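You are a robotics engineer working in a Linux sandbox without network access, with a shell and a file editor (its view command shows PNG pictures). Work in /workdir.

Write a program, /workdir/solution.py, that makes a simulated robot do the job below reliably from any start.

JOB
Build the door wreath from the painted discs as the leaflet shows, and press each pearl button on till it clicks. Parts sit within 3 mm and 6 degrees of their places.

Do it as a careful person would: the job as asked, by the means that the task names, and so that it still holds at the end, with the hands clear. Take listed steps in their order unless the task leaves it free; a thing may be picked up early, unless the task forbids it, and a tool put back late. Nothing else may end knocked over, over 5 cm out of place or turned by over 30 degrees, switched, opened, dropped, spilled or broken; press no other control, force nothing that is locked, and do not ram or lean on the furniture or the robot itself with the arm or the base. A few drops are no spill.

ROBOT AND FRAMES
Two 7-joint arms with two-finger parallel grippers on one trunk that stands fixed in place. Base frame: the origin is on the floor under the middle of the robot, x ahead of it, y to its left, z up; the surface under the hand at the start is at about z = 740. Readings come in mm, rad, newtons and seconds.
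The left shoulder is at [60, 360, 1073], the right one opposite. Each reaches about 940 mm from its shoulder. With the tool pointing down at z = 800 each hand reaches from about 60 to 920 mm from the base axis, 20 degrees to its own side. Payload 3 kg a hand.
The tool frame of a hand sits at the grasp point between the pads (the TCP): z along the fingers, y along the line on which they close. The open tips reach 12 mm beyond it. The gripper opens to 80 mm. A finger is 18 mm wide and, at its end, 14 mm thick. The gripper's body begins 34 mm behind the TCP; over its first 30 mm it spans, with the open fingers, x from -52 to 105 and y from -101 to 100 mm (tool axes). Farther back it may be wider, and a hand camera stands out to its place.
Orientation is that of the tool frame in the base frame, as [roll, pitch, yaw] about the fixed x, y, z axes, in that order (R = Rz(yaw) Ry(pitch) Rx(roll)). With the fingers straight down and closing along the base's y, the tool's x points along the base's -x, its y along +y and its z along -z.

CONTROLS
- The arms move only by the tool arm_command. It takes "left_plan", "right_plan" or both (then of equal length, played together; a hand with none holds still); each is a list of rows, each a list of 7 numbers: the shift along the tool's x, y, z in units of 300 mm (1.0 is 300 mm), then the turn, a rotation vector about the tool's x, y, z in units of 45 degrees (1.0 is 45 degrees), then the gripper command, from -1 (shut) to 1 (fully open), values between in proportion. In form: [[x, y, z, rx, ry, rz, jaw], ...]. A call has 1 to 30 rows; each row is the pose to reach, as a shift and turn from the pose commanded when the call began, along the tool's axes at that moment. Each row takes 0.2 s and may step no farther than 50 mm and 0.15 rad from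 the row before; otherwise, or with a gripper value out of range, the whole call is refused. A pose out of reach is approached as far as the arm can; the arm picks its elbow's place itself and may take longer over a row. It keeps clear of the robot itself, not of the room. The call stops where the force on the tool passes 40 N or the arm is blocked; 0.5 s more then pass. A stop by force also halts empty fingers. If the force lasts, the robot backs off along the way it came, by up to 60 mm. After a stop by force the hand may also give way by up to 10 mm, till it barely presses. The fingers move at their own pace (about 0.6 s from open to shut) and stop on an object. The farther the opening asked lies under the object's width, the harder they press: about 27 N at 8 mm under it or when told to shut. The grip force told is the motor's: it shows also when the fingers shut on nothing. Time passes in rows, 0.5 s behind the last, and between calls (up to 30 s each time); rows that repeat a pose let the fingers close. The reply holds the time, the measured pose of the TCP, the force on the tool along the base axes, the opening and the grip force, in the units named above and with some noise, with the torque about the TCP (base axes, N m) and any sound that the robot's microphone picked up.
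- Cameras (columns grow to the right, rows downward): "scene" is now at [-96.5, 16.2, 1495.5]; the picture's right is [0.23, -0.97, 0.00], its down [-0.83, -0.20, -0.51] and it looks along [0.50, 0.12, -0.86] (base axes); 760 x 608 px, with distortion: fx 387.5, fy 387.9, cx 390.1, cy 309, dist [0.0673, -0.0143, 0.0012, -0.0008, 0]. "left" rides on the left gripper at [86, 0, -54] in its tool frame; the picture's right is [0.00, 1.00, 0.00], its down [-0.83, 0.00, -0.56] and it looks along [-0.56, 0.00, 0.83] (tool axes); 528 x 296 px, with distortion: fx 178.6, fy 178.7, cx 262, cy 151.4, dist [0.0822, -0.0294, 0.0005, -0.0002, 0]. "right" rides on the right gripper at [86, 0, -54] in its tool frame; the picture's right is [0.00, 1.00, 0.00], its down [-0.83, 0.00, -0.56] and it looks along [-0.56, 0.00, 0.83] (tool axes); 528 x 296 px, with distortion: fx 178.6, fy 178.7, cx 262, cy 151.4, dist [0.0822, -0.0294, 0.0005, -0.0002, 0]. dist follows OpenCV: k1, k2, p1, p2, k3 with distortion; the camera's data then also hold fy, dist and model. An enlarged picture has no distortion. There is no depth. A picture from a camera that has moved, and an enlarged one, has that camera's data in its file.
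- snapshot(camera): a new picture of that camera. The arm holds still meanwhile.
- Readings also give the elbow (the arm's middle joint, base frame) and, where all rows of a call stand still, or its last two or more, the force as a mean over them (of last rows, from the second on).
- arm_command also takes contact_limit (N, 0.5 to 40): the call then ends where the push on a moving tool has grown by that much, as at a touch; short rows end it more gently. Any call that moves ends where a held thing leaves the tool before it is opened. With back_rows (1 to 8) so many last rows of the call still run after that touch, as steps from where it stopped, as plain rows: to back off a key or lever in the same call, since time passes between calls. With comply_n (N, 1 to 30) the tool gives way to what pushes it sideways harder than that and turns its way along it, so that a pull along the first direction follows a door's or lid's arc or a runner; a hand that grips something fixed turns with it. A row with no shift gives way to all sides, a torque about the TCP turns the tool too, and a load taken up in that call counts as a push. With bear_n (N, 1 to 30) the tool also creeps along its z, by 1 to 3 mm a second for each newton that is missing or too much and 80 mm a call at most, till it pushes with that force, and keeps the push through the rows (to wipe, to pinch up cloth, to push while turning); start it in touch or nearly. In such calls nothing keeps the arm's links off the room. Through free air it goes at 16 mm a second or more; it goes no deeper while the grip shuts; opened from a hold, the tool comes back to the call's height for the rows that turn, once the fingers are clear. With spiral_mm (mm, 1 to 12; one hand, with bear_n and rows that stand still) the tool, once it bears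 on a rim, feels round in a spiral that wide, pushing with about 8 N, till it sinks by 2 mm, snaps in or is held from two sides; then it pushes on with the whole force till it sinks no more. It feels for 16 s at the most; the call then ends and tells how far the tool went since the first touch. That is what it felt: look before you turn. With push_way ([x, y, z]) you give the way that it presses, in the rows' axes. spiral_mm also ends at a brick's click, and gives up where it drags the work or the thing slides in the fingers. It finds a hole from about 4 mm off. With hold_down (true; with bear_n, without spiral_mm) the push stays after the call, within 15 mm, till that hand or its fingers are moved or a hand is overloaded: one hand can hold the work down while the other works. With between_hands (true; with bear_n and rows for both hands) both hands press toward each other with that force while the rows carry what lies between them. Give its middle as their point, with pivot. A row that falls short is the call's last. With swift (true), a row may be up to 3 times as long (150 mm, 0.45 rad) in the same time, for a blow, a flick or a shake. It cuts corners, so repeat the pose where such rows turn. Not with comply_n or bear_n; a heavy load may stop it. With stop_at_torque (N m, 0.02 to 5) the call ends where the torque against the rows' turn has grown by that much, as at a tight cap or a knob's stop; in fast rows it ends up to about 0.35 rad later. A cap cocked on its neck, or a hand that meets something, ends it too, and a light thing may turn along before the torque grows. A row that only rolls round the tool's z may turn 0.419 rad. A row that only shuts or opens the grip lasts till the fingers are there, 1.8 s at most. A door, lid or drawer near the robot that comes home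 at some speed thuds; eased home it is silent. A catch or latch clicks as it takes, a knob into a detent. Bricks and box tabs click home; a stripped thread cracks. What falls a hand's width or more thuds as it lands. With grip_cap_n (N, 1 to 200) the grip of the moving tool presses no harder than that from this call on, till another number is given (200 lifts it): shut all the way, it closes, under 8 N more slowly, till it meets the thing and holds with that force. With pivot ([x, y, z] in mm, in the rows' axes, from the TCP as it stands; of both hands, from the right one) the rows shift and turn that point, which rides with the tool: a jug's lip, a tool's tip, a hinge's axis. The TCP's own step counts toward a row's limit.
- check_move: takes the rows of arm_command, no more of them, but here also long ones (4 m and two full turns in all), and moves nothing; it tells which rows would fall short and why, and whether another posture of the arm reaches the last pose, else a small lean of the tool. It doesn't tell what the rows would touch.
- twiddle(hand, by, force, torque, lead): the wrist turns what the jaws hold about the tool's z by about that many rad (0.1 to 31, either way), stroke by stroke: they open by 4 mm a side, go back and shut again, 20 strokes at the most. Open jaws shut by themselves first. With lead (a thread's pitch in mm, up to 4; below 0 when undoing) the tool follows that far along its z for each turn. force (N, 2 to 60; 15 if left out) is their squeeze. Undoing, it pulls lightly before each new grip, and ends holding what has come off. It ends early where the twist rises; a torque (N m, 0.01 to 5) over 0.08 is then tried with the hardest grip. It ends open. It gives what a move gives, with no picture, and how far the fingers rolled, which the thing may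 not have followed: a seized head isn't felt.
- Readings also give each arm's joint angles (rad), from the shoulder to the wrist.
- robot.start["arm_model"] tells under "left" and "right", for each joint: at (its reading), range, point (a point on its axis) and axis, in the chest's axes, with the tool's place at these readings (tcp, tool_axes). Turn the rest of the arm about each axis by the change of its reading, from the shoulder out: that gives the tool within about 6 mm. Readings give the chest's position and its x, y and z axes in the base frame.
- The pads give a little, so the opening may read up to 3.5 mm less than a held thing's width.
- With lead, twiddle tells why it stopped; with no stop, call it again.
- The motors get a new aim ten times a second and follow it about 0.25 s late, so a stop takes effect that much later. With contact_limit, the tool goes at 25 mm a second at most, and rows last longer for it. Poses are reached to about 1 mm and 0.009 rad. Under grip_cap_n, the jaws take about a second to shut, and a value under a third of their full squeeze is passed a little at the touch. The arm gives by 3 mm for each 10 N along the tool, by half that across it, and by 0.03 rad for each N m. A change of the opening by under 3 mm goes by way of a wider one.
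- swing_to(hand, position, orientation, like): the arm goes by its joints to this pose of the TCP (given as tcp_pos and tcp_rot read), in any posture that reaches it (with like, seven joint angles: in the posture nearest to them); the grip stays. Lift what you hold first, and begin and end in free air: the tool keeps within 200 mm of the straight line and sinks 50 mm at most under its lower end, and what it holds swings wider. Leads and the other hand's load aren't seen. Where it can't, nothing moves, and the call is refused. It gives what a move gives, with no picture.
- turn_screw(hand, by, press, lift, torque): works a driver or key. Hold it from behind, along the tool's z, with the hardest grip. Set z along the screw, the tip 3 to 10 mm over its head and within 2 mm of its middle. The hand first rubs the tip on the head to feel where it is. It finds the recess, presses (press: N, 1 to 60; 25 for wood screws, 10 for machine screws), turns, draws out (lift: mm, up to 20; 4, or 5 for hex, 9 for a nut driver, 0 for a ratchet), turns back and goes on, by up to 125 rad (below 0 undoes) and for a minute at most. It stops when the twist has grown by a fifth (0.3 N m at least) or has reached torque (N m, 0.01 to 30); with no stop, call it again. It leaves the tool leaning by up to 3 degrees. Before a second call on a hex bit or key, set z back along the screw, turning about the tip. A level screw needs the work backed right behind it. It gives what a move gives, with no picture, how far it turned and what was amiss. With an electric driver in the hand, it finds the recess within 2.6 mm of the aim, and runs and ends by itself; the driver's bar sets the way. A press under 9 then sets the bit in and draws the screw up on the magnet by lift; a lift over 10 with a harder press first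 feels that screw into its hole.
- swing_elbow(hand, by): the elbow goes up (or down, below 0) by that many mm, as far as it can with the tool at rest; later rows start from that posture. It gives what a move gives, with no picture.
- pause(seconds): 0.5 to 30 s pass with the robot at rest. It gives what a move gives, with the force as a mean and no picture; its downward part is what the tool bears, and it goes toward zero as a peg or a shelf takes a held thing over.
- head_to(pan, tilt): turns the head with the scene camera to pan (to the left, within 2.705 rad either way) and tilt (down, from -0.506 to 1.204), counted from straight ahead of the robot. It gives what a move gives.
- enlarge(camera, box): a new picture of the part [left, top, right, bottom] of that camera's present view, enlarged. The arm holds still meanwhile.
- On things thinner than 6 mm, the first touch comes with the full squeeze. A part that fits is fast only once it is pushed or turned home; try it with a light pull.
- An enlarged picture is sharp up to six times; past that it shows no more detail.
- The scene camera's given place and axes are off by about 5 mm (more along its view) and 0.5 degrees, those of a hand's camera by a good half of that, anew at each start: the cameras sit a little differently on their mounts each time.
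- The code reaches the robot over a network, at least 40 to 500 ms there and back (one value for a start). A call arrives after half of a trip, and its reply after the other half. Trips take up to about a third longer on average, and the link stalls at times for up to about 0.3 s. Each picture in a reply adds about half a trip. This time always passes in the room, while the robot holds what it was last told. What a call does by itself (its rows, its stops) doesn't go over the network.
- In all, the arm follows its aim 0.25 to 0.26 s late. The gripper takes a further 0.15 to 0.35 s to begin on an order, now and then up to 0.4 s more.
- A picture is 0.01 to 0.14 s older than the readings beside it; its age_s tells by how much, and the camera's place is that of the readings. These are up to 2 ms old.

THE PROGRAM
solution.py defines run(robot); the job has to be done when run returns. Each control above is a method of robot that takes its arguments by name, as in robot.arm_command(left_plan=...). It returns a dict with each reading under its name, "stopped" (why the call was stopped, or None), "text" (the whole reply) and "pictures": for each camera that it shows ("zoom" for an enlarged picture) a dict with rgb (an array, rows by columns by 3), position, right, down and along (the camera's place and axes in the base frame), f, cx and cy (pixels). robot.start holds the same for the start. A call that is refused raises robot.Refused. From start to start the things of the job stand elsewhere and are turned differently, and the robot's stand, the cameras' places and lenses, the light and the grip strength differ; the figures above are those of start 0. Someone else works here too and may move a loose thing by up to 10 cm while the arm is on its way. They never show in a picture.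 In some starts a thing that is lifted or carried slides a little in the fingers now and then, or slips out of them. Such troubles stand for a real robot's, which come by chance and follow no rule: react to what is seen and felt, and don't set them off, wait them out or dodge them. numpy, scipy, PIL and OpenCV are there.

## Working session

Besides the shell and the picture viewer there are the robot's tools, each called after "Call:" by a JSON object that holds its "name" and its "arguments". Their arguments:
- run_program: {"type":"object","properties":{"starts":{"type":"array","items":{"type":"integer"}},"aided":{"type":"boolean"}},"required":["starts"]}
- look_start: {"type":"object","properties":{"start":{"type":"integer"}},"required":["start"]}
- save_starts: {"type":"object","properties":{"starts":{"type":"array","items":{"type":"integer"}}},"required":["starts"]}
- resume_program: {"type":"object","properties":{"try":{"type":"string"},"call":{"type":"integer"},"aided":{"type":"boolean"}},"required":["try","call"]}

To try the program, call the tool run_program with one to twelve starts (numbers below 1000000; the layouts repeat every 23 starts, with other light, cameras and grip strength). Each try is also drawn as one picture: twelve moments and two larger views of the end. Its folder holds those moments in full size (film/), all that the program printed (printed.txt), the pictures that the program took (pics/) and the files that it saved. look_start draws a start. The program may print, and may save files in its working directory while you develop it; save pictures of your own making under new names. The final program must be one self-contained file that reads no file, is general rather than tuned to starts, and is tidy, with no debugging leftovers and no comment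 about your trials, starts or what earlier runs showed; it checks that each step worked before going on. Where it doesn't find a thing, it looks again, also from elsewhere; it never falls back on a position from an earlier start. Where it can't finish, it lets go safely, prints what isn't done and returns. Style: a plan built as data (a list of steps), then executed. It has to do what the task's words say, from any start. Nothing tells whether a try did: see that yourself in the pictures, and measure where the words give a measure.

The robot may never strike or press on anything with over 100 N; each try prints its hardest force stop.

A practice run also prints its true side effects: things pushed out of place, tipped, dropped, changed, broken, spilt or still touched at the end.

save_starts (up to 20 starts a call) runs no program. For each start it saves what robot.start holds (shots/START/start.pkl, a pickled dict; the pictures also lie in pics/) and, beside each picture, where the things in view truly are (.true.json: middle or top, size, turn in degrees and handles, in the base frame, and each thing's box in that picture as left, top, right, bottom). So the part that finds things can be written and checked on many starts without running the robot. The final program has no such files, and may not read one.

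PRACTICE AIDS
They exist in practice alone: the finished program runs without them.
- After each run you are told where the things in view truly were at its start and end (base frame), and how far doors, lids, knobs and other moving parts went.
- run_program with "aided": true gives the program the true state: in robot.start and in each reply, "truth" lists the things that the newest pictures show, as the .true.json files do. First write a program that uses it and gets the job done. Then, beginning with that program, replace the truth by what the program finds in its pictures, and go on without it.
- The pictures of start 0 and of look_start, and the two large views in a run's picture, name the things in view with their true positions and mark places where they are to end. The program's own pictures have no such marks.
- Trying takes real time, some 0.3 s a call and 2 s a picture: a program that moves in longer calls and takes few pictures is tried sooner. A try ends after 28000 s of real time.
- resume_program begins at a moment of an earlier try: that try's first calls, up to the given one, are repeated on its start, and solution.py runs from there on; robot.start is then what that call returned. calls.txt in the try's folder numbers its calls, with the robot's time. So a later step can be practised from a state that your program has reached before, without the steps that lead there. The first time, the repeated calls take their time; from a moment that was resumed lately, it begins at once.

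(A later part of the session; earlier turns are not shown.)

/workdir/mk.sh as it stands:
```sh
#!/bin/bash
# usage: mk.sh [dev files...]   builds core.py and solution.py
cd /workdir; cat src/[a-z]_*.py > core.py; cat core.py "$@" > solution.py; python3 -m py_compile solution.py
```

Call:
{"name": "run_program", "arguments": {"starts": [100,101,102,103,104,105,106,107]}}

```text
start 100: the program ran to its end; ended at 978 s after 568 calls; force stops 0; side effects: none; picture: runs/018_start100/film.png
truly, at the start (base frame, mm): wreath ring middle [515.0, 177.0, 772.0], turned -90.0 degrees; short spacer middle [355.0, 668.0, 746.0], turned -116.0 degrees; violet flower disc middle [403.0, 570.0, 756.0], turned -90.0 degrees; tall spacer middle [597.0, -344.0, 754.0], turned 75.0 degrees; yellow flower disc middle [382.0, -263.0, 755.0], turned -132.0 degrees; short spacer middle [743.0, 463.0, 746.0], turned 56.0 degrees; pink flower disc middle [506.0, 440.0, 756.0], turned 10.0 degrees; tall spacer middle [506.0, -193.0, 763.0], turned -90.0 degrees; blue flower disc middle [506.0, -60.0, 756.0], turned 60.0 degrees; short spacer middle [408.0, 357.0, 746.0], turned -22.0 degrees; red flower disc middle [730.0, 646.0, 752.0], turned 59.0 degrees; tall spacer middle [743.0, -84.0, 754.0], turned 166.0 degrees; white flower disc middle [655.0, -233.0, 756.0], turned 17.0 degrees; wooden bow middle [616.0, 440.0, 758.0], turned -90.0 degrees; wooden butterfly middle [627.0, -60.0, 758.0], turned -90.0 degrees; pearl button middle [327.0, 342.0, 748.0], turned 29.0 degrees
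truly, at the end (base frame, mm): wreath ring middle [515.0, 180.0, 772.0], turned -90.0 degrees; violet flower disc middle [514.0, 86.0, 773.0], turned -134.0 degrees; tall spacer middle [600.0, 135.0, 768.0], turned -163.0 degrees; yellow flower disc middle [600.0, 135.0, 789.0], turned -148.0 degrees; short spacer middle [600.0, 233.0, 760.0], turned 26.0 degrees; pink flower disc middle [600.0, 232.0, 773.0], turned -49.0 degrees; tall spacer middle [515.0, 282.0, 768.0], turned -45.0 degrees; blue flower disc middle [515.0, 281.0, 789.0], turned 105.0 degrees; red flower disc middle [431.0, 233.0, 773.0], turned -79.0 degrees; tall spacer middle [430.0, 135.0, 768.0], turned -102.0 degrees; white flower disc middle [430.0, 135.0, 789.0], turned 132.0 degrees; wooden bow middle [369.0, 184.0, 799.0], turned -92.0 degrees; wooden butterfly middle [586.0, 65.0, 799.0], turned -90.0 degrees; pearl button middle [600.0, 233.0, 789.0], turned 22.0 degrees; pearl button middle [600.0, 135.0, 805.0], turned -90.0 degrees; pearl button middle [430.0, 233.0, 789.0], turned -5.0 degrees
done: picture 2, short spacer at 150 degrees from the hanger
done: picture 2, short spacer at 30 degrees from the hanger
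done: picture 2, short spacer at -90 degrees from the hanger
done: picture 3, red disc at 150 degrees from the hanger
done: picture 3, pink disc at 30 degrees from the hanger
done: picture 3, violet disc at -90 degrees from the hanger
done: picture 4, tall spacer at -150 degrees from the hanger
done: picture 4, tall spacer at 90 degrees from the hanger
done: picture 4, tall spacer at -30 degrees from the hanger
done: picture 5, white disc at -150 degrees from the hanger
done: picture 5, blue disc at 90 degrees from the hanger
done: picture 5, yellow disc at -30 degrees from the hanger
done: picture 6, pearl button at 150 degrees from the hanger
done: picture 6, pearl button at 30 degrees from the hanger
done: picture 6, pearl button at -90 degrees from the hanger
done: picture 6, pearl button at -150 degrees from the hanger
done: picture 6, pearl button at 90 degrees from the hanger
done: picture 6, pearl button at -30 degrees from the hanger
done: picture 7, butterfly at -60 degrees from the hanger
done: picture 7, bow at 180 degrees from the hanger

start 101: the program ran to its end; ended at 992 s after 634 calls; force stops 0; side effects: none; picture: runs/018_start101/film.png
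truly, at the start (base frame, mm): wreath ring middle [469.0, 261.0, 772.0], turned -89.0 degrees; short spacer middle [323.0, 442.0, 755.0], turned -96.0 degrees; violet flower disc middle [338.0, 711.0, 753.0], turned 169.0 degrees; tall spacer middle [271.0, 7.0, 750.0], turned -86.0 degrees; yellow flower disc middle [371.0, -254.0, 752.0], turned 98.0 degrees; short spacer middle [630.0, 500.0, 751.0], turned 179.0 degrees; pink flower disc middle [456.0, 490.0, 756.0], turned 10.0 degrees; tall spacer middle [591.0, 80.0, 754.0], turned -5.0 degrees; blue flower disc middle [456.0, -10.0, 756.0], turned 60.0 degrees; short spacer middle [364.0, 586.0, 755.0], turned 167.0 degrees; red flower disc middle [734.0, 615.0, 747.0], turned -7.0 degrees; tall spacer middle [264.0, -109.0, 754.0], turned 170.0 degrees; white flower disc middle [576.0, -203.0, 756.0], turned -68.0 degrees; wooden bow middle [566.0, 490.0, 758.0], turned -90.0 degrees; wooden butterfly middle [577.0, -10.0, 758.0], turned -90.0 degrees; pearl button middle [527.0, 785.0, 748.0], turned 95.0 degrees
truly, at the end (base frame, mm): wreath ring middle [467.0, 260.0, 772.0], turned -87.0 degrees; violet flower disc middle [472.0, 167.0, 773.0], turned 51.0 degrees; yellow flower disc middle [554.0, 219.0, 789.0], turned 55.0 degrees; short spacer middle [471.0, 167.0, 760.0], turned -107.0 degrees; pink flower disc middle [549.0, 317.0, 773.0], turned -46.0 degrees; tall spacer middle [384.0, 211.0, 768.0], turned 43.0 degrees; blue flower disc middle [463.0, 362.0, 789.0], turned 92.0 degrees; red flower disc middle [380.0, 309.0, 773.0], turned 23.0 degrees; white flower disc middle [385.0, 212.0, 789.0], turned 55.0 degrees; wooden bow middle [321.0, 258.0, 799.0], turned -88.0 degrees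; wooden butterfly middle [544.0, 148.0, 799.0], turned -87.0 degrees; pearl button middle [554.0, 219.0, 805.0], turned 56.0 degrees; pearl button middle [550.0, 317.0, 789.0], turned 52.0 degrees; pearl button middle [380.0, 310.0, 789.0], turned 43.0 degrees; pearl button middle [385.0, 212.0, 805.0], turned -30.0 degrees; pearl button middle [463.0, 362.0, 805.0], turned 97.0 degrees
done: picture 2, short spacer at 150 degrees from the hanger
done: picture 2, short spacer at 30 degrees from the hanger
done: picture 2, short spacer at -90 degrees from the hanger
done: picture 3, red disc at 150 degrees from the hanger
done: picture 3, pink disc at 30 degrees from the hanger
done: picture 3, violet disc at -90 degrees from the hanger
done: picture 4, tall spacer at -150 degrees from the hanger
done: picture 4, tall spacer at 90 degrees from the hanger
done: picture 4, tall spacer at -30 degrees from the hanger
done: picture 5, white disc at -150 degrees from the hanger
done: picture 5, blue disc at 90 degrees from the hanger
done: picture 5, yellow disc at -30 degrees from the hanger
done: picture 6, pearl button at 150 degrees from the hanger
done: picture 6, pearl button at 30 degrees from the hanger
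done: picture 6, pearl button at -90 degrees from the hanger
done: picture 6, pearl button at -150 degrees from the hanger
done: picture 6, pearl button at 90 degrees from the hanger
done: picture 6, pearl button at -30 degrees from the hanger
done: picture 7, butterfly at -60 degrees from the hanger
done: picture 7, bow at 180 degrees from the hanger

start 102: the program ran to its end; ended at 1026 s after 725 calls; force stops 0; side effects: none; picture: runs/018_start102/film.png
truly, at the start (base frame, mm): wreath ring middle [462.0, 172.0, 772.0], turned -91.0 degrees; short spacer middle [274.0, 437.0, 750.0], turned 73.0 degrees; violet flower disc middle [348.0, 628.0, 752.0], turned 95.0 degrees; tall spacer middle [495.0, -281.0, 763.0], turned 109.0 degrees; yellow flower disc middle [323.0, -342.0, 753.0], turned -142.0 degrees; short spacer middle [394.0, 492.0, 755.0], turned -176.0 degrees; pink flower disc middle [456.0, 390.0, 756.0], turned 10.0 degrees; tall spacer middle [608.0, -15.0, 750.0], turned 5.0 degrees; blue flower disc middle [456.0, -110.0, 756.0], turned 60.0 degrees; short spacer middle [271.0, 498.0, 746.0], turned -39.0 degrees; red flower disc middle [530.0, 636.0, 752.0], turned -33.0 degrees; tall spacer middle [267.0, -116.0, 750.0], turned 88.0 degrees; white flower disc middle [592.0, -295.0, 756.0], turned -96.0 degrees; wooden bow middle [581.0, 429.0, 758.0], turned 107.0 degrees; wooden butterfly middle [577.0, -110.0, 758.0], turned -90.0 degrees; pearl button middle [298.0, 335.0, 757.0], turned 16.0 degrees
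truly, at the end (base frame, mm): wreath ring middle [461.0, 173.0, 772.0], turned -91.0 degrees; violet flower disc middle [459.0, 80.0, 773.0], turned 19.0 degrees; tall spacer middle [375.0, 130.0, 768.0], turned 90.0 degrees; yellow flower disc middle [323.0, -342.0, 753.0], turned -142.0 degrees; pink flower disc middle [547.0, 224.0, 773.0], turned -34.0 degrees; tall spacer middle [593.0, 2.0, 750.0], turned -15.0 degrees; blue flower disc middle [456.0, -110.0, 756.0], turned 60.0 degrees; red flower disc middle [377.0, 228.0, 773.0], turned -154.0 degrees; tall spacer middle [267.0, -116.0, 750.0], turned 88.0 degrees; white flower disc middle [592.0, -295.0, 756.0], turned -96.0 degrees; wooden bow middle [581.0, 429.0, 758.0], turned 107.0 degrees; wooden butterfly middle [577.0, -110.0, 758.0], turned -90.0 degrees; pearl button middle [298.0, 335.0, 757.0], turned 16.0 degrees; pearl button middle [279.0, 82.0, 748.0], turned -95.0 degrees; pearl button middle [335.0, 334.0, 757.0], turned -4.0 degrees; pearl button middle [445.0, -354.0, 748.0], turned 106.0 degrees
done: picture 2, short spacer at 150 degrees from the hanger
done: picture 2, short spacer at 30 degrees from the hanger
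done: picture 2, short spacer at -90 degrees from the hanger
done: picture 3, red disc at 150 degrees from the hanger
done: picture 3, pink disc at 30 degrees from the hanger
done: picture 3, violet disc at -90 degrees from the hanger
done: picture 4, tall spacer at -150 degrees from the hanger
NOT DONE: picture 4, tall spacer at 90 degrees from the hanger
NOT DONE: picture 4, tall spacer at -30 degrees from the hanger
NOT DONE: picture 5, white disc at -150 degrees from the hanger
NOT DONE: picture 5, blue disc at 90 degrees from the hanger
NOT DONE: picture 5, yellow disc at -30 degrees from the hanger
NOT DONE: picture 6, pearl button at 150 degrees from the hanger
NOT DONE: picture 6, pearl button at 30 degrees from the hanger
NOT DONE: picture 6, pearl button at -90 degrees from the hanger
NOT DONE: picture 6, pearl button at -150 degrees from the hanger
NOT DONE: picture 6, pearl button at 90 degrees from the hanger
NOT DONE: picture 6, pearl button at -30 degrees from the hanger
NOT DONE: picture 7, butterfly at -60 degrees from the hanger
NOT DONE: picture 7, bow at 180 degrees from the hanger

start 103: the program ran to its end; ended at 924 s after 557 calls; force stops 0; side effects: none; picture: runs/018_start103/film.png
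truly, at the start (base frame, mm): wreath ring middle [602.0, 237.0, 772.0], turned -93.0 degrees; short spacer middle [643.0, 752.0, 746.0], turned -137.0 degrees; violet flower disc middle [503.0, 620.0, 756.0], turned -90.0 degrees; tall spacer middle [492.0, 35.0, 763.0], turned -7.0 degrees; yellow flower disc middle [503.0, -140.0, 756.0], turned -40.0 degrees; short spacer middle [655.0, 682.0, 755.0], turned -44.0 degrees; pink flower disc middle [606.0, 490.0, 756.0], turned 10.0 degrees; tall spacer middle [741.0, -102.0, 763.0], turned -41.0 degrees; blue flower disc middle [606.0, -10.0, 756.0], turned 60.0 degrees; short spacer middle [738.0, 751.0, 746.0], turned 143.0 degrees; red flower disc middle [784.0, 630.0, 755.0], turned -83.0 degrees; tall spacer middle [640.0, -176.0, 763.0], turned -14.0 degrees; white flower disc middle [763.0, -211.0, 755.0], turned -70.0 degrees; wooden bow middle [716.0, 490.0, 758.0], turned -90.0 degrees; wooden butterfly middle [740.0, 23.0, 758.0], turned 65.0 degrees; pearl button middle [426.0, 404.0, 748.0], turned -80.0 degrees
truly, at the end (base frame, mm): wreath ring middle [602.0, 237.0, 772.0], turned -94.0 degrees; short spacer middle [690.0, 285.0, 760.0], turned -164.0 degrees; violet flower disc middle [596.0, 144.0, 773.0], turned -122.0 degrees; tall spacer middle [515.0, 198.0, 768.0], turned -18.0 degrees; yellow flower disc middle [684.0, 187.0, 789.0], turned -10.0 degrees; short spacer middle [520.0, 296.0, 760.0], turned -77.0 degrees; pink flower disc middle [690.0, 285.0, 773.0], turned -38.0 degrees; tall spacer middle [608.0, 340.0, 768.0], turned 7.0 degrees; blue flower disc middle [608.0, 340.0, 789.0], turned 101.0 degrees; short spacer middle [596.0, 143.0, 760.0], turned 51.0 degrees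; red flower disc middle [521.0, 296.0, 773.0], turned 168.0 degrees; tall spacer middle [684.0, 187.0, 768.0], turned 52.0 degrees; white flower disc middle [515.0, 198.0, 789.0], turned 47.0 degrees; wooden bow middle [457.0, 250.0, 799.0], turned -93.0 degrees; wooden butterfly middle [667.0, 118.0, 799.0], turned -94.0 degrees; pearl button middle [690.0, 285.0, 789.0], turned -54.0 degrees
done: picture 2, short spacer at 150 degrees from the hanger
done: picture 2, short spacer at 30 degrees from the hanger
done: picture 2, short spacer at -90 degrees from the hanger
done: picture 3, red disc at 150 degrees from the hanger
done: picture 3, pink disc at 30 degrees from the hanger
done: picture 3, violet disc at -90 degrees from the hanger
done: picture 4, tall spacer at -150 degrees from the hanger
done: picture 4, tall spacer at 90 degrees from the hanger
done: picture 4, tall spacer at -30 degrees from the hanger
done: picture 5, white disc at -150 degrees from the hanger
done: picture 5, blue disc at 90 degrees from the hanger
done: picture 5, yellow disc at -30 degrees from the hanger
done: picture 6, pearl button at 150 degrees from the hanger
done: picture 6, pearl button at 30 degrees from the hanger
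done: picture 6, pearl button at -90 degrees from the hanger
done: picture 6, pearl button at -150 degrees from the hanger
done: picture 6, pearl button at 90 degrees from the hanger
done: picture 6, pearl button at -30 degrees from the hanger
done: picture 7, butterfly at -60 degrees from the hanger
done: picture 7, bow at 180 degrees from the hanger

start 104: the program ran to its end; ended at 1249 s after 705 calls; force stops 0; side effects: none; picture: runs/018_start104/film.png
truly, at the start (base frame, mm): wreath ring middle [523.0, 291.0, 772.0], turned -90.0 degrees; short spacer middle [402.0, 800.0, 746.0], turned 102.0 degrees; violet flower disc middle [403.0, 670.0, 756.0], turned -90.0 degrees; tall spacer middle [563.0, -129.0, 763.0], turned 55.0 degrees; yellow flower disc middle [425.0, -202.0, 752.0], turned 140.0 degrees; short spacer middle [482.0, 794.0, 746.0], turned 67.0 degrees; pink flower disc middle [506.0, 540.0, 756.0], turned 10.0 degrees; tall spacer middle [312.0, 128.0, 754.0], turned 52.0 degrees; blue flower disc middle [506.0, 40.0, 756.0], turned 60.0 degrees; short spacer middle [495.0, 704.0, 755.0], turned -115.0 degrees; red flower disc middle [609.0, 670.0, 756.0], turned 110.0 degrees; tall spacer middle [711.0, -1.0, 754.0], turned 176.0 degrees; white flower disc middle [737.0, -133.0, 747.0], turned 126.0 degrees; wooden bow middle [659.0, 551.0, 758.0], turned -177.0 degrees; wooden butterfly middle [627.0, 40.0, 758.0], turned -90.0 degrees; pearl button middle [347.0, 451.0, 748.0], turned 149.0 degrees
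truly, at the end (base frame, mm): wreath ring middle [522.0, 293.0, 772.0], turned -92.0 degrees; violet flower disc middle [519.0, 200.0, 773.0], turned -95.0 degrees; tall spacer middle [605.0, 245.0, 768.0], turned 24.0 degrees; yellow flower disc middle [605.0, 246.0, 789.0], turned 171.0 degrees; pink flower disc middle [609.0, 343.0, 773.0], turned -53.0 degrees; blue flower disc middle [526.0, 395.0, 789.0], turned 115.0 degrees; short spacer middle [439.0, 350.0, 760.0], turned -102.0 degrees; red flower disc middle [439.0, 350.0, 773.0], turned 139.0 degrees; tall spacer middle [526.0, 395.0, 768.0], turned -120.0 degrees; white flower disc middle [435.0, 252.0, 789.0], turned 173.0 degrees; wooden bow middle [377.0, 303.0, 799.0], turned -92.0 degrees; wooden butterfly middle [589.0, 175.0, 799.0], turned -92.0 degrees; pearl button middle [609.0, 343.0, 789.0], turned 157.0 degrees; pearl button middle [605.0, 245.0, 805.0], turned -43.0 degrees; pearl button middle [439.0, 350.0, 789.0], turned 126.0 degrees; pearl button middle [435.0, 252.0, 805.0], turned -13.0 degrees
done: picture 2, short spacer at 150 degrees from the hanger
done: picture 2, short spacer at 30 degrees from the hanger
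picture 2, short spacer at -90 degrees from the hanger: the short spacer is not where it was seen
done: picture 2, short spacer at -90 degrees from the hanger
done: picture 3, red disc at 150 degrees from the hanger
done: picture 3, pink disc at 30 degrees from the hanger
done: picture 3, violet disc at -90 degrees from the hanger
done: picture 4, tall spacer at -150 degrees from the hanger
done: picture 4, tall spacer at 90 degrees from the hanger
done: picture 4, tall spacer at -30 degrees from the hanger
done: picture 5, white disc at -150 degrees from the hanger
done: picture 5, blue disc at 90 degrees from the hanger
done: picture 5, yellow disc at -30 degrees from the hanger
done: picture 6, pearl button at 150 degrees from the hanger
done: picture 6, pearl button at 30 degrees from the hanger
done: picture 6, pearl button at -90 degrees from the hanger
done: picture 6, pearl button at -150 degrees from the hanger
done: picture 6, pearl button at 90 degrees from the hanger
done: picture 6, pearl button at -30 degrees from the hanger
done: picture 7, butterfly at -60 degrees from the hanger
done: picture 7, bow at 180 degrees from the hanger

start 105: the program ran to its end; ended at 1405 s after 819 calls; force stops 0; side effects: none; picture: runs/018_start105/film.png
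truly, at the start (base frame, mm): wreath ring middle [613.0, 288.0, 772.0], turned -88.0 degrees; short spacer middle [590.0, 720.0, 755.0], turned 67.0 degrees; violet flower disc middle [503.0, 670.0, 756.0], turned -90.0 degrees; tall spacer middle [591.0, -209.0, 754.0], turned -54.0 degrees; yellow flower disc middle [463.0, -146.0, 756.0], turned 33.0 degrees; short spacer middle [454.0, 806.0, 746.0], turned -76.0 degrees; pink flower disc middle [606.0, 540.0, 756.0], turned 10.0 degrees; tall spacer middle [655.0, -250.0, 754.0], turned 8.0 degrees; blue flower disc middle [606.0, 40.0, 756.0], turned 60.0 degrees; short spacer middle [499.0, 551.0, 755.0], turned -44.0 degrees; red flower disc middle [747.0, 777.0, 752.0], turned -136.0 degrees; tall spacer middle [606.0, -49.0, 763.0], turned -90.0 degrees; white flower disc middle [709.0, -90.0, 756.0], turned 160.0 degrees; wooden bow middle [716.0, 540.0, 758.0], turned -90.0 degrees; wooden butterfly middle [727.0, 40.0, 758.0], turned -90.0 degrees; pearl button middle [466.0, 455.0, 748.0], turned -48.0 degrees
truly, at the end (base frame, mm): wreath ring middle [613.0, 289.0, 772.0], turned -89.0 degrees; short spacer middle [698.0, 343.0, 760.0], turned 7.0 degrees; violet flower disc middle [614.0, 195.0, 773.0], turned -60.0 degrees; yellow flower disc middle [612.0, 391.0, 789.0], turned -15.0 degrees; pink flower disc middle [697.0, 343.0, 773.0], turned -51.0 degrees; tall spacer middle [699.0, 245.0, 768.0], turned -29.0 degrees; blue flower disc middle [529.0, 243.0, 789.0], turned 45.0 degrees; short spacer middle [528.0, 341.0, 760.0], turned -40.0 degrees; red flower disc middle [528.0, 341.0, 773.0], turned -151.0 degrees; tall spacer middle [529.0, 243.0, 768.0], turned -113.0 degrees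; white flower disc middle [698.0, 245.0, 789.0], turned -176.0 degrees; wooden bow middle [467.0, 291.0, 799.0], turned -89.0 degrees; wooden butterfly middle [687.0, 175.0, 799.0], turned -89.0 degrees; pearl button middle [528.0, 341.0, 789.0], turned -64.0 degrees; pearl button middle [612.0, 391.0, 805.0], turned 104.0 degrees; pearl button middle [614.0, 195.0, 789.0], turned 20.0 degrees
done: picture 2, short spacer at 150 degrees from the hanger
done: picture 2, short spacer at 30 degrees from the hanger
done: picture 2, short spacer at -90 degrees from the hanger
done: picture 3, red disc at 150 degrees from the hanger
done: picture 3, pink disc at 30 degrees from the hanger
done: picture 3, violet disc at -90 degrees from the hanger
done: picture 4, tall spacer at -150 degrees from the hanger
done: picture 4, tall spacer at 90 degrees from the hanger
done: picture 4, tall spacer at -30 degrees from the hanger
picture 5, white disc at -150 degrees from the hanger: the right hand was stopped
done: picture 5, white disc at -150 degrees from the hanger
done: picture 5, blue disc at 90 degrees from the hanger
done: picture 5, yellow disc at -30 degrees from the hanger
done: picture 6, pearl button at 150 degrees from the hanger
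done: picture 6, pearl button at 30 degrees from the hanger
done: picture 6, pearl button at -90 degrees from the hanger
done: picture 6, pearl button at -150 degrees from the hanger
done: picture 6, pearl button at 90 degrees from the hanger
done: picture 6, pearl button at -30 degrees from the hanger
picture 7, butterfly at -60 degrees from the hanger: the butterfly does not go on
picture 7, butterfly at -60 degrees from the hanger: the butterfly does not go on
picture 7, butterfly at -60 degrees from the hanger: the butterfly does not go on
done: picture 7, butterfly at -60 degrees from the hanger
done: picture 7, bow at 180 degrees from the hanger

start 106: the program ran to its end; ended at 1148 s after 584 calls; force stops 1, the hardest at 40 N; side effects: none; picture: runs/018_start106/film.png
truly, at the start (base frame, mm): wreath ring middle [595.0, 154.0, 772.0], turned -88.0 degrees; short spacer middle [520.0, 645.0, 746.0], turned 104.0 degrees; violet flower disc middle [503.0, 520.0, 756.0], turned -90.0 degrees; tall spacer middle [803.0, -114.0, 754.0], turned 68.0 degrees; yellow flower disc middle [503.0, -240.0, 756.0], turned -40.0 degrees; short spacer middle [504.0, 375.0, 755.0], turned -92.0 degrees; pink flower disc middle [606.0, 390.0, 756.0], turned 10.0 degrees; tall spacer middle [606.0, -243.0, 763.0], turned -90.0 degrees; blue flower disc middle [606.0, -110.0, 756.0], turned 60.0 degrees; short spacer middle [684.0, 659.0, 746.0], turned -112.0 degrees; red flower disc middle [709.0, 520.0, 756.0], turned 110.0 degrees; tall spacer middle [545.0, -351.0, 754.0], turned -179.0 degrees; white flower disc middle [767.0, -310.0, 755.0], turned 37.0 degrees; wooden bow middle [716.0, 390.0, 758.0], turned -90.0 degrees; wooden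 butterfly middle [740.0, -86.0, 758.0], turned 87.0 degrees; pearl button middle [414.0, 420.0, 748.0], turned 123.0 degrees
truly, at the end (base frame, mm): wreath ring middle [546.0, 130.0, 772.0], turned -85.0 degrees; short spacer middle [626.0, 189.0, 760.0], turned -17.0 degrees; violet flower disc middle [553.0, 36.0, 773.0], turned 141.0 degrees; tall spacer middle [464.0, 79.0, 768.0], turned 55.0 degrees; yellow flower disc middle [633.0, 92.0, 789.0], turned 11.0 degrees; short spacer middle [456.0, 176.0, 760.0], turned -114.0 degrees; pink flower disc middle [626.0, 190.0, 773.0], turned -28.0 degrees; tall spacer middle [537.0, 231.0, 768.0], turned -65.0 degrees; blue flower disc middle [537.0, 231.0, 789.0], turned 51.0 degrees; short spacer middle [553.0, 37.0, 760.0], turned 158.0 degrees; red flower disc middle [457.0, 176.0, 773.0], turned 143.0 degrees; tall spacer middle [633.0, 92.0, 768.0], turned -169.0 degrees; white flower disc middle [465.0, 78.0, 789.0], turned -4.0 degrees; wooden bow middle [400.0, 123.0, 799.0], turned -89.0 degrees; wooden butterfly middle [626.0, 21.0, 799.0], turned -86.0 degrees; pearl button middle [465.0, 78.0, 805.0], turned 39.0 degrees
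done: picture 2, short spacer at 150 degrees from the hanger
done: picture 2, short spacer at 30 degrees from the hanger
done: picture 2, short spacer at -90 degrees from the hanger
done: picture 3, red disc at 150 degrees from the hanger
done: picture 3, pink disc at 30 degrees from the hanger
done: picture 3, violet disc at -90 degrees from the hanger
done: picture 4, tall spacer at -150 degrees from the hanger
done: picture 4, tall spacer at 90 degrees from the hanger
done: picture 4, tall spacer at -30 degrees from the hanger
done: picture 5, white disc at -150 degrees from the hanger
done: picture 5, blue disc at 90 degrees from the hanger
done: picture 5, yellow disc at -30 degrees from the hanger
done: picture 6, pearl button at 150 degrees from the hanger
done: picture 6, pearl button at 30 degrees from the hanger
done: picture 6, pearl button at -90 degrees from the hanger
done: picture 6, pearl button at -150 degrees from the hanger
done: picture 6, pearl button at 90 degrees from the hanger
picture 6, pearl button at -30 degrees from the hanger: the left hand did not arrive: stopped in row 20 (left hand): the held thing left the tool; the commanded pose is now the measured one
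done: picture 6, pearl button at -30 degrees from the hanger
done: picture 7, butterfly at -60 degrees from the hanger
done: picture 7, bow at 180 degrees from the hanger

start 107: the program ran to its end; ended at 897 s after 598 calls; force stops 0; side effects: none; picture: runs/018_start107/film.png
truly, at the start (base frame, mm): wreath ring middle [612.0, 283.0, 772.0], turned -84.0 degrees; short spacer middle [625.0, 777.0, 746.0], turned 109.0 degrees; violet flower disc middle [503.0, 670.0, 756.0], turned -90.0 degrees; tall spacer middle [752.0, -219.0, 754.0], turned -21.0 degrees; yellow flower disc middle [526.0, -210.0, 752.0], turned 12.0 degrees; short spacer middle [414.0, 532.0, 746.0], turned 66.0 degrees; pink flower disc middle [606.0, 540.0, 756.0], turned 10.0 degrees; tall spacer middle [476.0, -54.0, 763.0], turned -28.0 degrees; blue flower disc middle [606.0, 40.0, 756.0], turned 60.0 degrees; short spacer middle [483.0, 814.0, 746.0], turned 29.0 degrees; red flower disc middle [776.0, 733.0, 756.0], turned 122.0 degrees; tall spacer middle [415.0, -6.0, 754.0], turned 54.0 degrees; white flower disc middle [784.0, -99.0, 755.0], turned -25.0 degrees; wooden bow middle [728.0, 512.0, 758.0], turned -74.0 degrees; wooden butterfly middle [727.0, 40.0, 758.0], turned -90.0 degrees; pearl button middle [473.0, 548.0, 757.0], turned -29.0 degrees
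truly, at the end (base frame, mm): wreath ring middle [609.0, 283.0, 772.0], turned -84.0 degrees; short spacer middle [688.0, 345.0, 760.0], turned 85.0 degrees; violet flower disc middle [619.0, 190.0, 773.0], turned 157.0 degrees; tall spacer middle [699.0, 247.0, 768.0], turned 24.0 degrees; yellow flower disc middle [698.0, 248.0, 789.0], turned 141.0 degrees; short spacer middle [519.0, 327.0, 760.0], turned -13.0 degrees; pink flower disc middle [688.0, 344.0, 773.0], turned -43.0 degrees; tall spacer middle [599.0, 385.0, 768.0], turned -11.0 degrees; blue flower disc middle [598.0, 385.0, 789.0], turned 95.0 degrees; red flower disc middle [520.0, 327.0, 773.0], turned -6.0 degrees; tall spacer middle [529.0, 230.0, 768.0], turned 133.0 degrees; white flower disc middle [529.0, 231.0, 789.0], turned 21.0 degrees; wooden bow middle [464.0, 273.0, 799.0], turned -85.0 degrees; wooden butterfly middle [692.0, 176.0, 799.0], turned -84.0 degrees; pearl button middle [529.0, 230.0, 805.0], turned -97.0 degrees; pearl button middle [688.0, 345.0, 789.0], turned 36.0 degrees
done: picture 2, short spacer at 150 degrees from the hanger
done: picture 2, short spacer at 30 degrees from the hanger
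done: picture 2, short spacer at -90 degrees from the hanger
done: picture 3, red disc at 150 degrees from the hanger
done: picture 3, pink disc at 30 degrees from the hanger
done: picture 3, violet disc at -90 degrees from the hanger
done: picture 4, tall spacer at -150 degrees from the hanger
done: picture 4, tall spacer at 90 degrees from the hanger
done: picture 4, tall spacer at -30 degrees from the hanger
done: picture 5, white disc at -150 degrees from the hanger
done: picture 5, blue disc at 90 degrees from the hanger
done: picture 5, yellow disc at -30 degrees from the hanger
done: picture 6, pearl button at 150 degrees from the hanger
done: picture 6, pearl button at 30 degrees from the hanger
done: picture 6, pearl button at -90 degrees from the hanger
done: picture 6, pearl button at -150 degrees from the hanger
picture 6, pearl button at 90 degrees from the hanger: the pearl button is not where it was seen
done: picture 6, pearl button at 90 degrees from the hanger
done: picture 6, pearl button at -30 degrees from the hanger
done: picture 7, butterfly at -60 degrees from the hanger
done: picture 7, bow at 180 degrees from the hanger
```

```bash
cd /workdir; head -5 runs/018_start105/calls.txt | cut -c1-250; ls runs/018_start105 runs/018_start105/pics | head -20; grep -n -i "stop" runs/018_start105/calls.txt | cut -c1-200 | head -20; ./mk.sh dev_run.py
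```

```text
1 2.6 s arm_command
2 5.3 s arm_command
3 6.5 s head_to
4 6.7 s enlarge
5 7.0 s enlarge
runs/018_start105:
calls.txt
film
film.png
pics
printed.txt
solution.py

runs/018_start105/pics:
000_left.json
000_left.png
000_right.json
000_right.png
000_scene.json
000_scene.png
005_zoom.json
005_zoom.png
006_zoom.json
006_zoom.png
008_zoom.json
```

View /workdir/runs/018_start105/film.png

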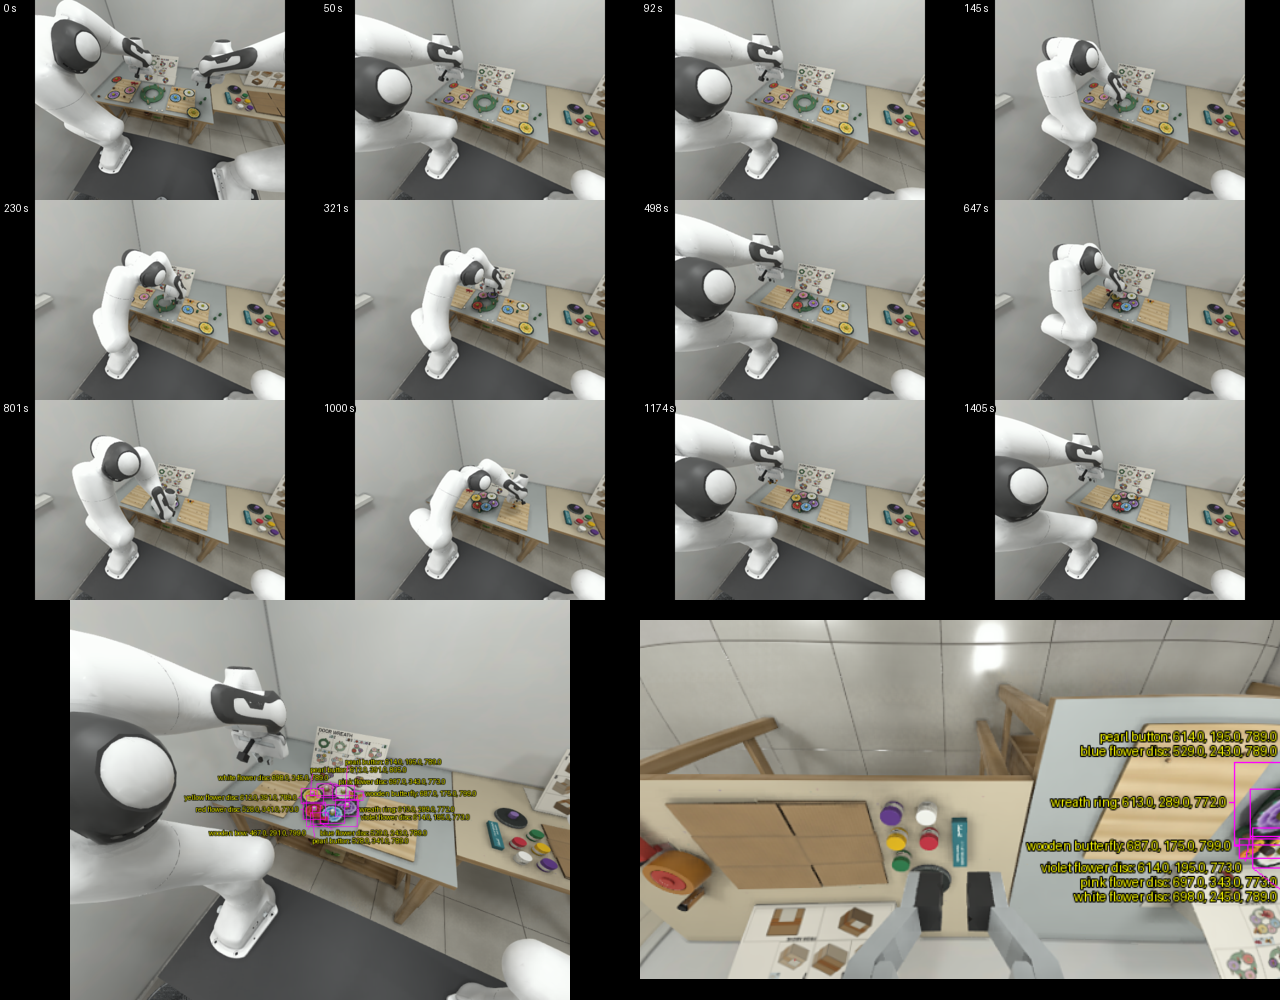

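Call:
{"name": "run_program", "arguments": {"starts": [102,105,106]}}

```text
start 102: the program ran to its end; ended at 877 s after 534 calls; force stops 0; side effects: none; picture: runs/019_start102/film.png
truly, at the start (base frame, mm): wreath ring middle [462.0, 172.0, 772.0], turned -91.0 degrees; short spacer middle [274.0, 437.0, 750.0], turned 73.0 degrees; violet flower disc middle [348.0, 628.0, 752.0], turned 95.0 degrees; tall spacer middle [495.0, -281.0, 763.0], turned 109.0 degrees; yellow flower disc middle [323.0, -342.0, 753.0], turned -142.0 degrees; short spacer middle [394.0, 492.0, 755.0], turned -176.0 degrees; pink flower disc middle [456.0, 390.0, 756.0], turned 10.0 degrees; tall spacer middle [608.0, -15.0, 750.0], turned 5.0 degrees; blue flower disc middle [456.0, -110.0, 756.0], turned 60.0 degrees; short spacer middle [271.0, 498.0, 746.0], turned -39.0 degrees; red flower disc middle [530.0, 636.0, 752.0], turned -33.0 degrees; tall spacer middle [267.0, -116.0, 750.0], turned 88.0 degrees; white flower disc middle [592.0, -295.0, 756.0], turned -96.0 degrees; wooden bow middle [581.0, 429.0, 758.0], turned 107.0 degrees; wooden butterfly middle [577.0, -110.0, 758.0], turned -90.0 degrees; pearl button middle [298.0, 335.0, 757.0], turned 16.0 degrees
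truly, at the end (base frame, mm): wreath ring middle [462.0, 172.0, 772.0], turned -91.0 degrees; violet flower disc middle [461.0, 78.0, 773.0], turned 15.0 degrees; tall spacer middle [376.0, 128.0, 768.0], turned -164.0 degrees; yellow flower disc middle [323.0, -342.0, 753.0], turned -142.0 degrees; pink flower disc middle [547.0, 224.0, 773.0], turned -37.0 degrees; tall spacer middle [595.0, 2.0, 750.0], turned 15.0 degrees; blue flower disc middle [456.0, -110.0, 756.0], turned 60.0 degrees; red flower disc middle [378.0, 226.0, 773.0], turned -131.0 degrees; tall spacer middle [267.0, -116.0, 750.0], turned 88.0 degrees; white flower disc middle [592.0, -295.0, 756.0], turned -96.0 degrees; wooden bow middle [581.0, 429.0, 758.0], turned 107.0 degrees; wooden butterfly middle [577.0, -110.0, 758.0], turned -90.0 degrees; pearl button middle [298.0, 335.0, 757.0], turned 16.0 degrees; pearl button middle [279.0, 82.0, 748.0], turned -95.0 degrees; pearl button middle [335.0, 334.0, 757.0], turned -4.0 degrees; pearl button middle [445.0, -354.0, 748.0], turned 106.0 degrees
END calls 534 pics 197 robot 877s real 738s cpu 93s done 7

start 105: the program ran to its end; ended at 896 s after 561 calls; force stops 0; side effects: none; picture: runs/019_start105/film.png
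truly, at the start (base frame, mm): wreath ring middle [613.0, 288.0, 772.0], turned -88.0 degrees; short spacer middle [590.0, 720.0, 755.0], turned 67.0 degrees; violet flower disc middle [503.0, 670.0, 756.0], turned -90.0 degrees; tall spacer middle [591.0, -209.0, 754.0], turned -54.0 degrees; yellow flower disc middle [463.0, -146.0, 756.0], turned 33.0 degrees; short spacer middle [454.0, 806.0, 746.0], turned -76.0 degrees; pink flower disc middle [606.0, 540.0, 756.0], turned 10.0 degrees; tall spacer middle [655.0, -250.0, 754.0], turned 8.0 degrees; blue flower disc middle [606.0, 40.0, 756.0], turned 60.0 degrees; short spacer middle [499.0, 551.0, 755.0], turned -44.0 degrees; red flower disc middle [747.0, 777.0, 752.0], turned -136.0 degrees; tall spacer middle [606.0, -49.0, 763.0], turned -90.0 degrees; white flower disc middle [709.0, -90.0, 756.0], turned 160.0 degrees; wooden bow middle [716.0, 540.0, 758.0], turned -90.0 degrees; wooden butterfly middle [727.0, 40.0, 758.0], turned -90.0 degrees; pearl button middle [466.0, 455.0, 748.0], turned -48.0 degrees
truly, at the end (base frame, mm): wreath ring middle [613.0, 290.0, 772.0], turned -88.0 degrees; short spacer middle [697.0, 346.0, 760.0], turned 36.0 degrees; violet flower disc middle [616.0, 196.0, 773.0], turned -74.0 degrees; yellow flower disc middle [700.0, 247.0, 789.0], turned 80.0 degrees; pink flower disc middle [697.0, 346.0, 773.0], turned 2.0 degrees; tall spacer middle [700.0, 248.0, 768.0], turned 102.0 degrees; blue flower disc middle [610.0, 391.0, 789.0], turned 91.0 degrees; short spacer middle [527.0, 341.0, 760.0], turned -82.0 degrees; red flower disc middle [527.0, 340.0, 773.0], turned -147.0 degrees; tall spacer middle [530.0, 243.0, 768.0], turned -74.0 degrees;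 white flower disc middle [530.0, 243.0, 789.0], turned -168.0 degrees; wooden bow middle [467.0, 290.0, 799.0], turned -88.0 degrees; wooden butterfly middle [689.0, 177.0, 799.0], turned -89.0 degrees; pearl button middle [697.0, 345.0, 789.0], turned -16.0 degrees; pearl button middle [699.0, 247.0, 805.0], turned 178.0 degrees; pearl button middle [527.0, 341.0, 789.0], turned -3.0 degrees
END calls 561 pics 228 robot 896s real 850s cpu 121s done 20

start 106: the program ran to its end; ended at 1146 s after 586 calls; force stops 0; side effects: none; picture: runs/019_start106/film.png
truly, at the start (base frame, mm): wreath ring middle [595.0, 154.0, 772.0], turned -88.0 degrees; short spacer middle [520.0, 645.0, 746.0], turned 104.0 degrees; violet flower disc middle [503.0, 520.0, 756.0], turned -90.0 degrees; tall spacer middle [803.0, -114.0, 754.0], turned 68.0 degrees; yellow flower disc middle [503.0, -240.0, 756.0], turned -40.0 degrees; short spacer middle [504.0, 375.0, 755.0], turned -92.0 degrees; pink flower disc middle [606.0, 390.0, 756.0], turned 10.0 degrees; tall spacer middle [606.0, -243.0, 763.0], turned -90.0 degrees; blue flower disc middle [606.0, -110.0, 756.0], turned 60.0 degrees; short spacer middle [684.0, 659.0, 746.0], turned -112.0 degrees; red flower disc middle [709.0, 520.0, 756.0], turned 110.0 degrees; tall spacer middle [545.0, -351.0, 754.0], turned -179.0 degrees; white flower disc middle [767.0, -310.0, 755.0], turned 37.0 degrees; wooden bow middle [716.0, 390.0, 758.0], turned -90.0 degrees; wooden butterfly middle [740.0, -86.0, 758.0], turned 87.0 degrees; pearl button middle [414.0, 420.0, 748.0], turned 123.0 degrees
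truly, at the end (base frame, mm): wreath ring middle [614.0, 95.0, 772.0], turned -77.0 degrees; short spacer middle [684.0, 167.0, 760.0], turned -26.0 degrees; violet flower disc middle [635.0, 5.0, 773.0], turned -92.0 degrees; tall spacer middle [542.0, 33.0, 768.0], turned 51.0 degrees; yellow flower disc middle [707.0, 71.0, 789.0], turned 19.0 degrees; short spacer middle [519.0, 129.0, 760.0], turned -159.0 degrees; pink flower disc middle [685.0, 167.0, 773.0], turned -51.0 degrees; tall spacer middle [591.0, 195.0, 768.0], turned 64.0 degrees; blue flower disc middle [591.0, 195.0, 789.0], turned 53.0 degrees; short spacer middle [636.0, 5.0, 760.0], turned 166.0 degrees; red flower disc middle [519.0, 128.0, 773.0], turned 47.0 degrees; tall spacer middle [707.0, 71.0, 768.0], turned -73.0 degrees; white flower disc middle [542.0, 33.0, 789.0], turned 6.0 degrees; wooden bow middle [471.0, 66.0, 799.0], turned -77.0 degrees; wooden butterfly middle [711.0, -1.0, 799.0], turned -76.0 degrees; pearl button middle [542.0, 33.0, 805.0], turned 52.0 degrees
END calls 586 pics 221 robot 1146s real 978s cpu 107s done 20
```

```bash
cd /workdir; grep -n -E "track_wreath|genexpr|listcomp|find_ring|STOPPED|check_peg|>>>" runs/019_start106/log.txt | awk '{print}' | grep -v -E "moved \[ *-?[01]\.[0-9]? +-?[01]\.[0-9]? +-?0\. *\]" | cut -c1-150 | head -90
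```

```text
2:[5 7s]    <genexpr>  [597.7 156.2 730.9] yaw 2.2 fit 0.83
3:[5 7s]    <genexpr>  [597.6 156.2 731.1] yaw 122.2 fit 0.72
4:[5 7s]    <genexpr>  [597.6 156.2 731. ] yaw -117.8 fit 0.72
5:[5 7s]    find_ring  [597.6 156.2 731. ] yaw 2.2 fit 0.83
6:[5 7s]    find_ring  [597.6 156.2 731. ] yaw 62.2 fit 0.64
7:[5 7s]    find_ring  [597.6 156.2 731.1] yaw 122.2 fit 0.72
8:[5 7s]    find_ring  [597.8 156.2 730.8] yaw -177.8 fit 0.69
9:[5 7s]    find_ring  [597.6 156.2 731. ] yaw -117.8 fit 0.72
10:[5 7s]    find_ring  [597.7 156.2 731. ] yaw -57.7 fit 0.67
12:[13 19s]    <genexpr>  [597.7 156.1 731.1] yaw 2.2 fit 0.82
13:[13 19s]    <genexpr>  [597.6 156.1 731.3] yaw 122.2 fit 0.72
14:[13 19s]    <genexpr>  [597.7 156.1 731.1] yaw -117.8 fit 0.72
15:[13 19s]    find_ring  [597.7 156.1 731.1] yaw 2.2 fit 0.82
16:[13 19s]    find_ring  [597.7 156.  731.2] yaw 62.3 fit 0.63
17:[13 19s]    find_ring  [597.6 156.  731.3] yaw 122.2 fit 0.72
18:[13 19s]    find_ring  [597.9 156.1 730.9] yaw -177.8 fit 0.68
19:[13 19s]    find_ring  [597.7 156.1 731.1] yaw -117.8 fit 0.72
20:[13 19s]    find_ring  [597.8 156.  731. ] yaw -57.7 fit 0.66
51:[56 100s]    <genexpr>  [615.2 118.3 740. ] yaw 18.7 fit 0.27
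52:[56 100s]    <genexpr>  [618.9 117.7 740. ] yaw 122.3 fit 0.26
53:[56 100s]    <genexpr>  [615.1 118.5 740. ] yaw -101.3 fit 0.26
54:[56 100s]    find_ring  [617.8 102.6 740. ] yaw 12.0 fit 0.83
55:[56 100s]    find_ring  [617.8 102.6 740. ] yaw 72.0 fit 0.65
56:[56 100s]    find_ring  [617.8 102.6 740. ] yaw 132.0 fit 0.72
57:[56 100s]    find_ring  [617.8 102.6 740. ] yaw -168.0 fit 0.69
58:[56 100s]    find_ring  [617.8 102.6 740. ] yaw -108.0 fit 0.73
59:[56 100s]    find_ring  [617.8 102.6 740. ] yaw -48.0 fit 0.67
152:[153 245s] >>> done: picture 2, short spacer at 150 degrees from the hanger
167:[174 290s] >>> done: picture 2, short spacer at 30 degrees from the hanger
183:[195 334s] >>> done: picture 2, short spacer at -90 degrees from the hanger
199:[215 374s] >>> done: picture 3, red disc at 150 degrees from the hanger
215:[237 415s] >>> done: picture 3, pink disc at 30 degrees from the hanger
242:[272 496s] >>> done: picture 3, violet disc at -90 degrees from the hanger
257:[295 546s] >>> done: picture 4, tall spacer at -150 degrees from the hanger
272:[315 591s] >>> done: picture 4, tall spacer at 90 degrees from the hanger
287:[335 635s] >>> done: picture 4, tall spacer at -30 degrees from the hanger
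304:[358 681s] >>> done: picture 5, white disc at -150 degrees from the hanger
320:[382 731s] >>> done: picture 5, blue disc at 90 degrees from the hanger
336:[402 772s] >>> done: picture 5, yellow disc at -30 degrees from the hanger
352:[427 824s] >>> done: picture 6, pearl button at 150 degrees from the hanger
368:[451 876s] >>> done: picture 6, pearl button at 30 degrees from the hanger
384:[471 915s] >>> done: picture 6, pearl button at -90 degrees from the hanger
400:[494 959s] >>> done: picture 6, pearl button at -150 degrees from the hanger
416:[514 998s] >>> done: picture 6, pearl button at 90 degrees from the hanger
433:[537 1044s] >>> done: picture 6, pearl button at -30 degrees from the hanger
449:[561 1090s] >>> done: picture 7, butterfly at -60 degrees from the hanger
465:[584 1138s] >>> done: picture 7, bow at 180 degrees from the hanger
```

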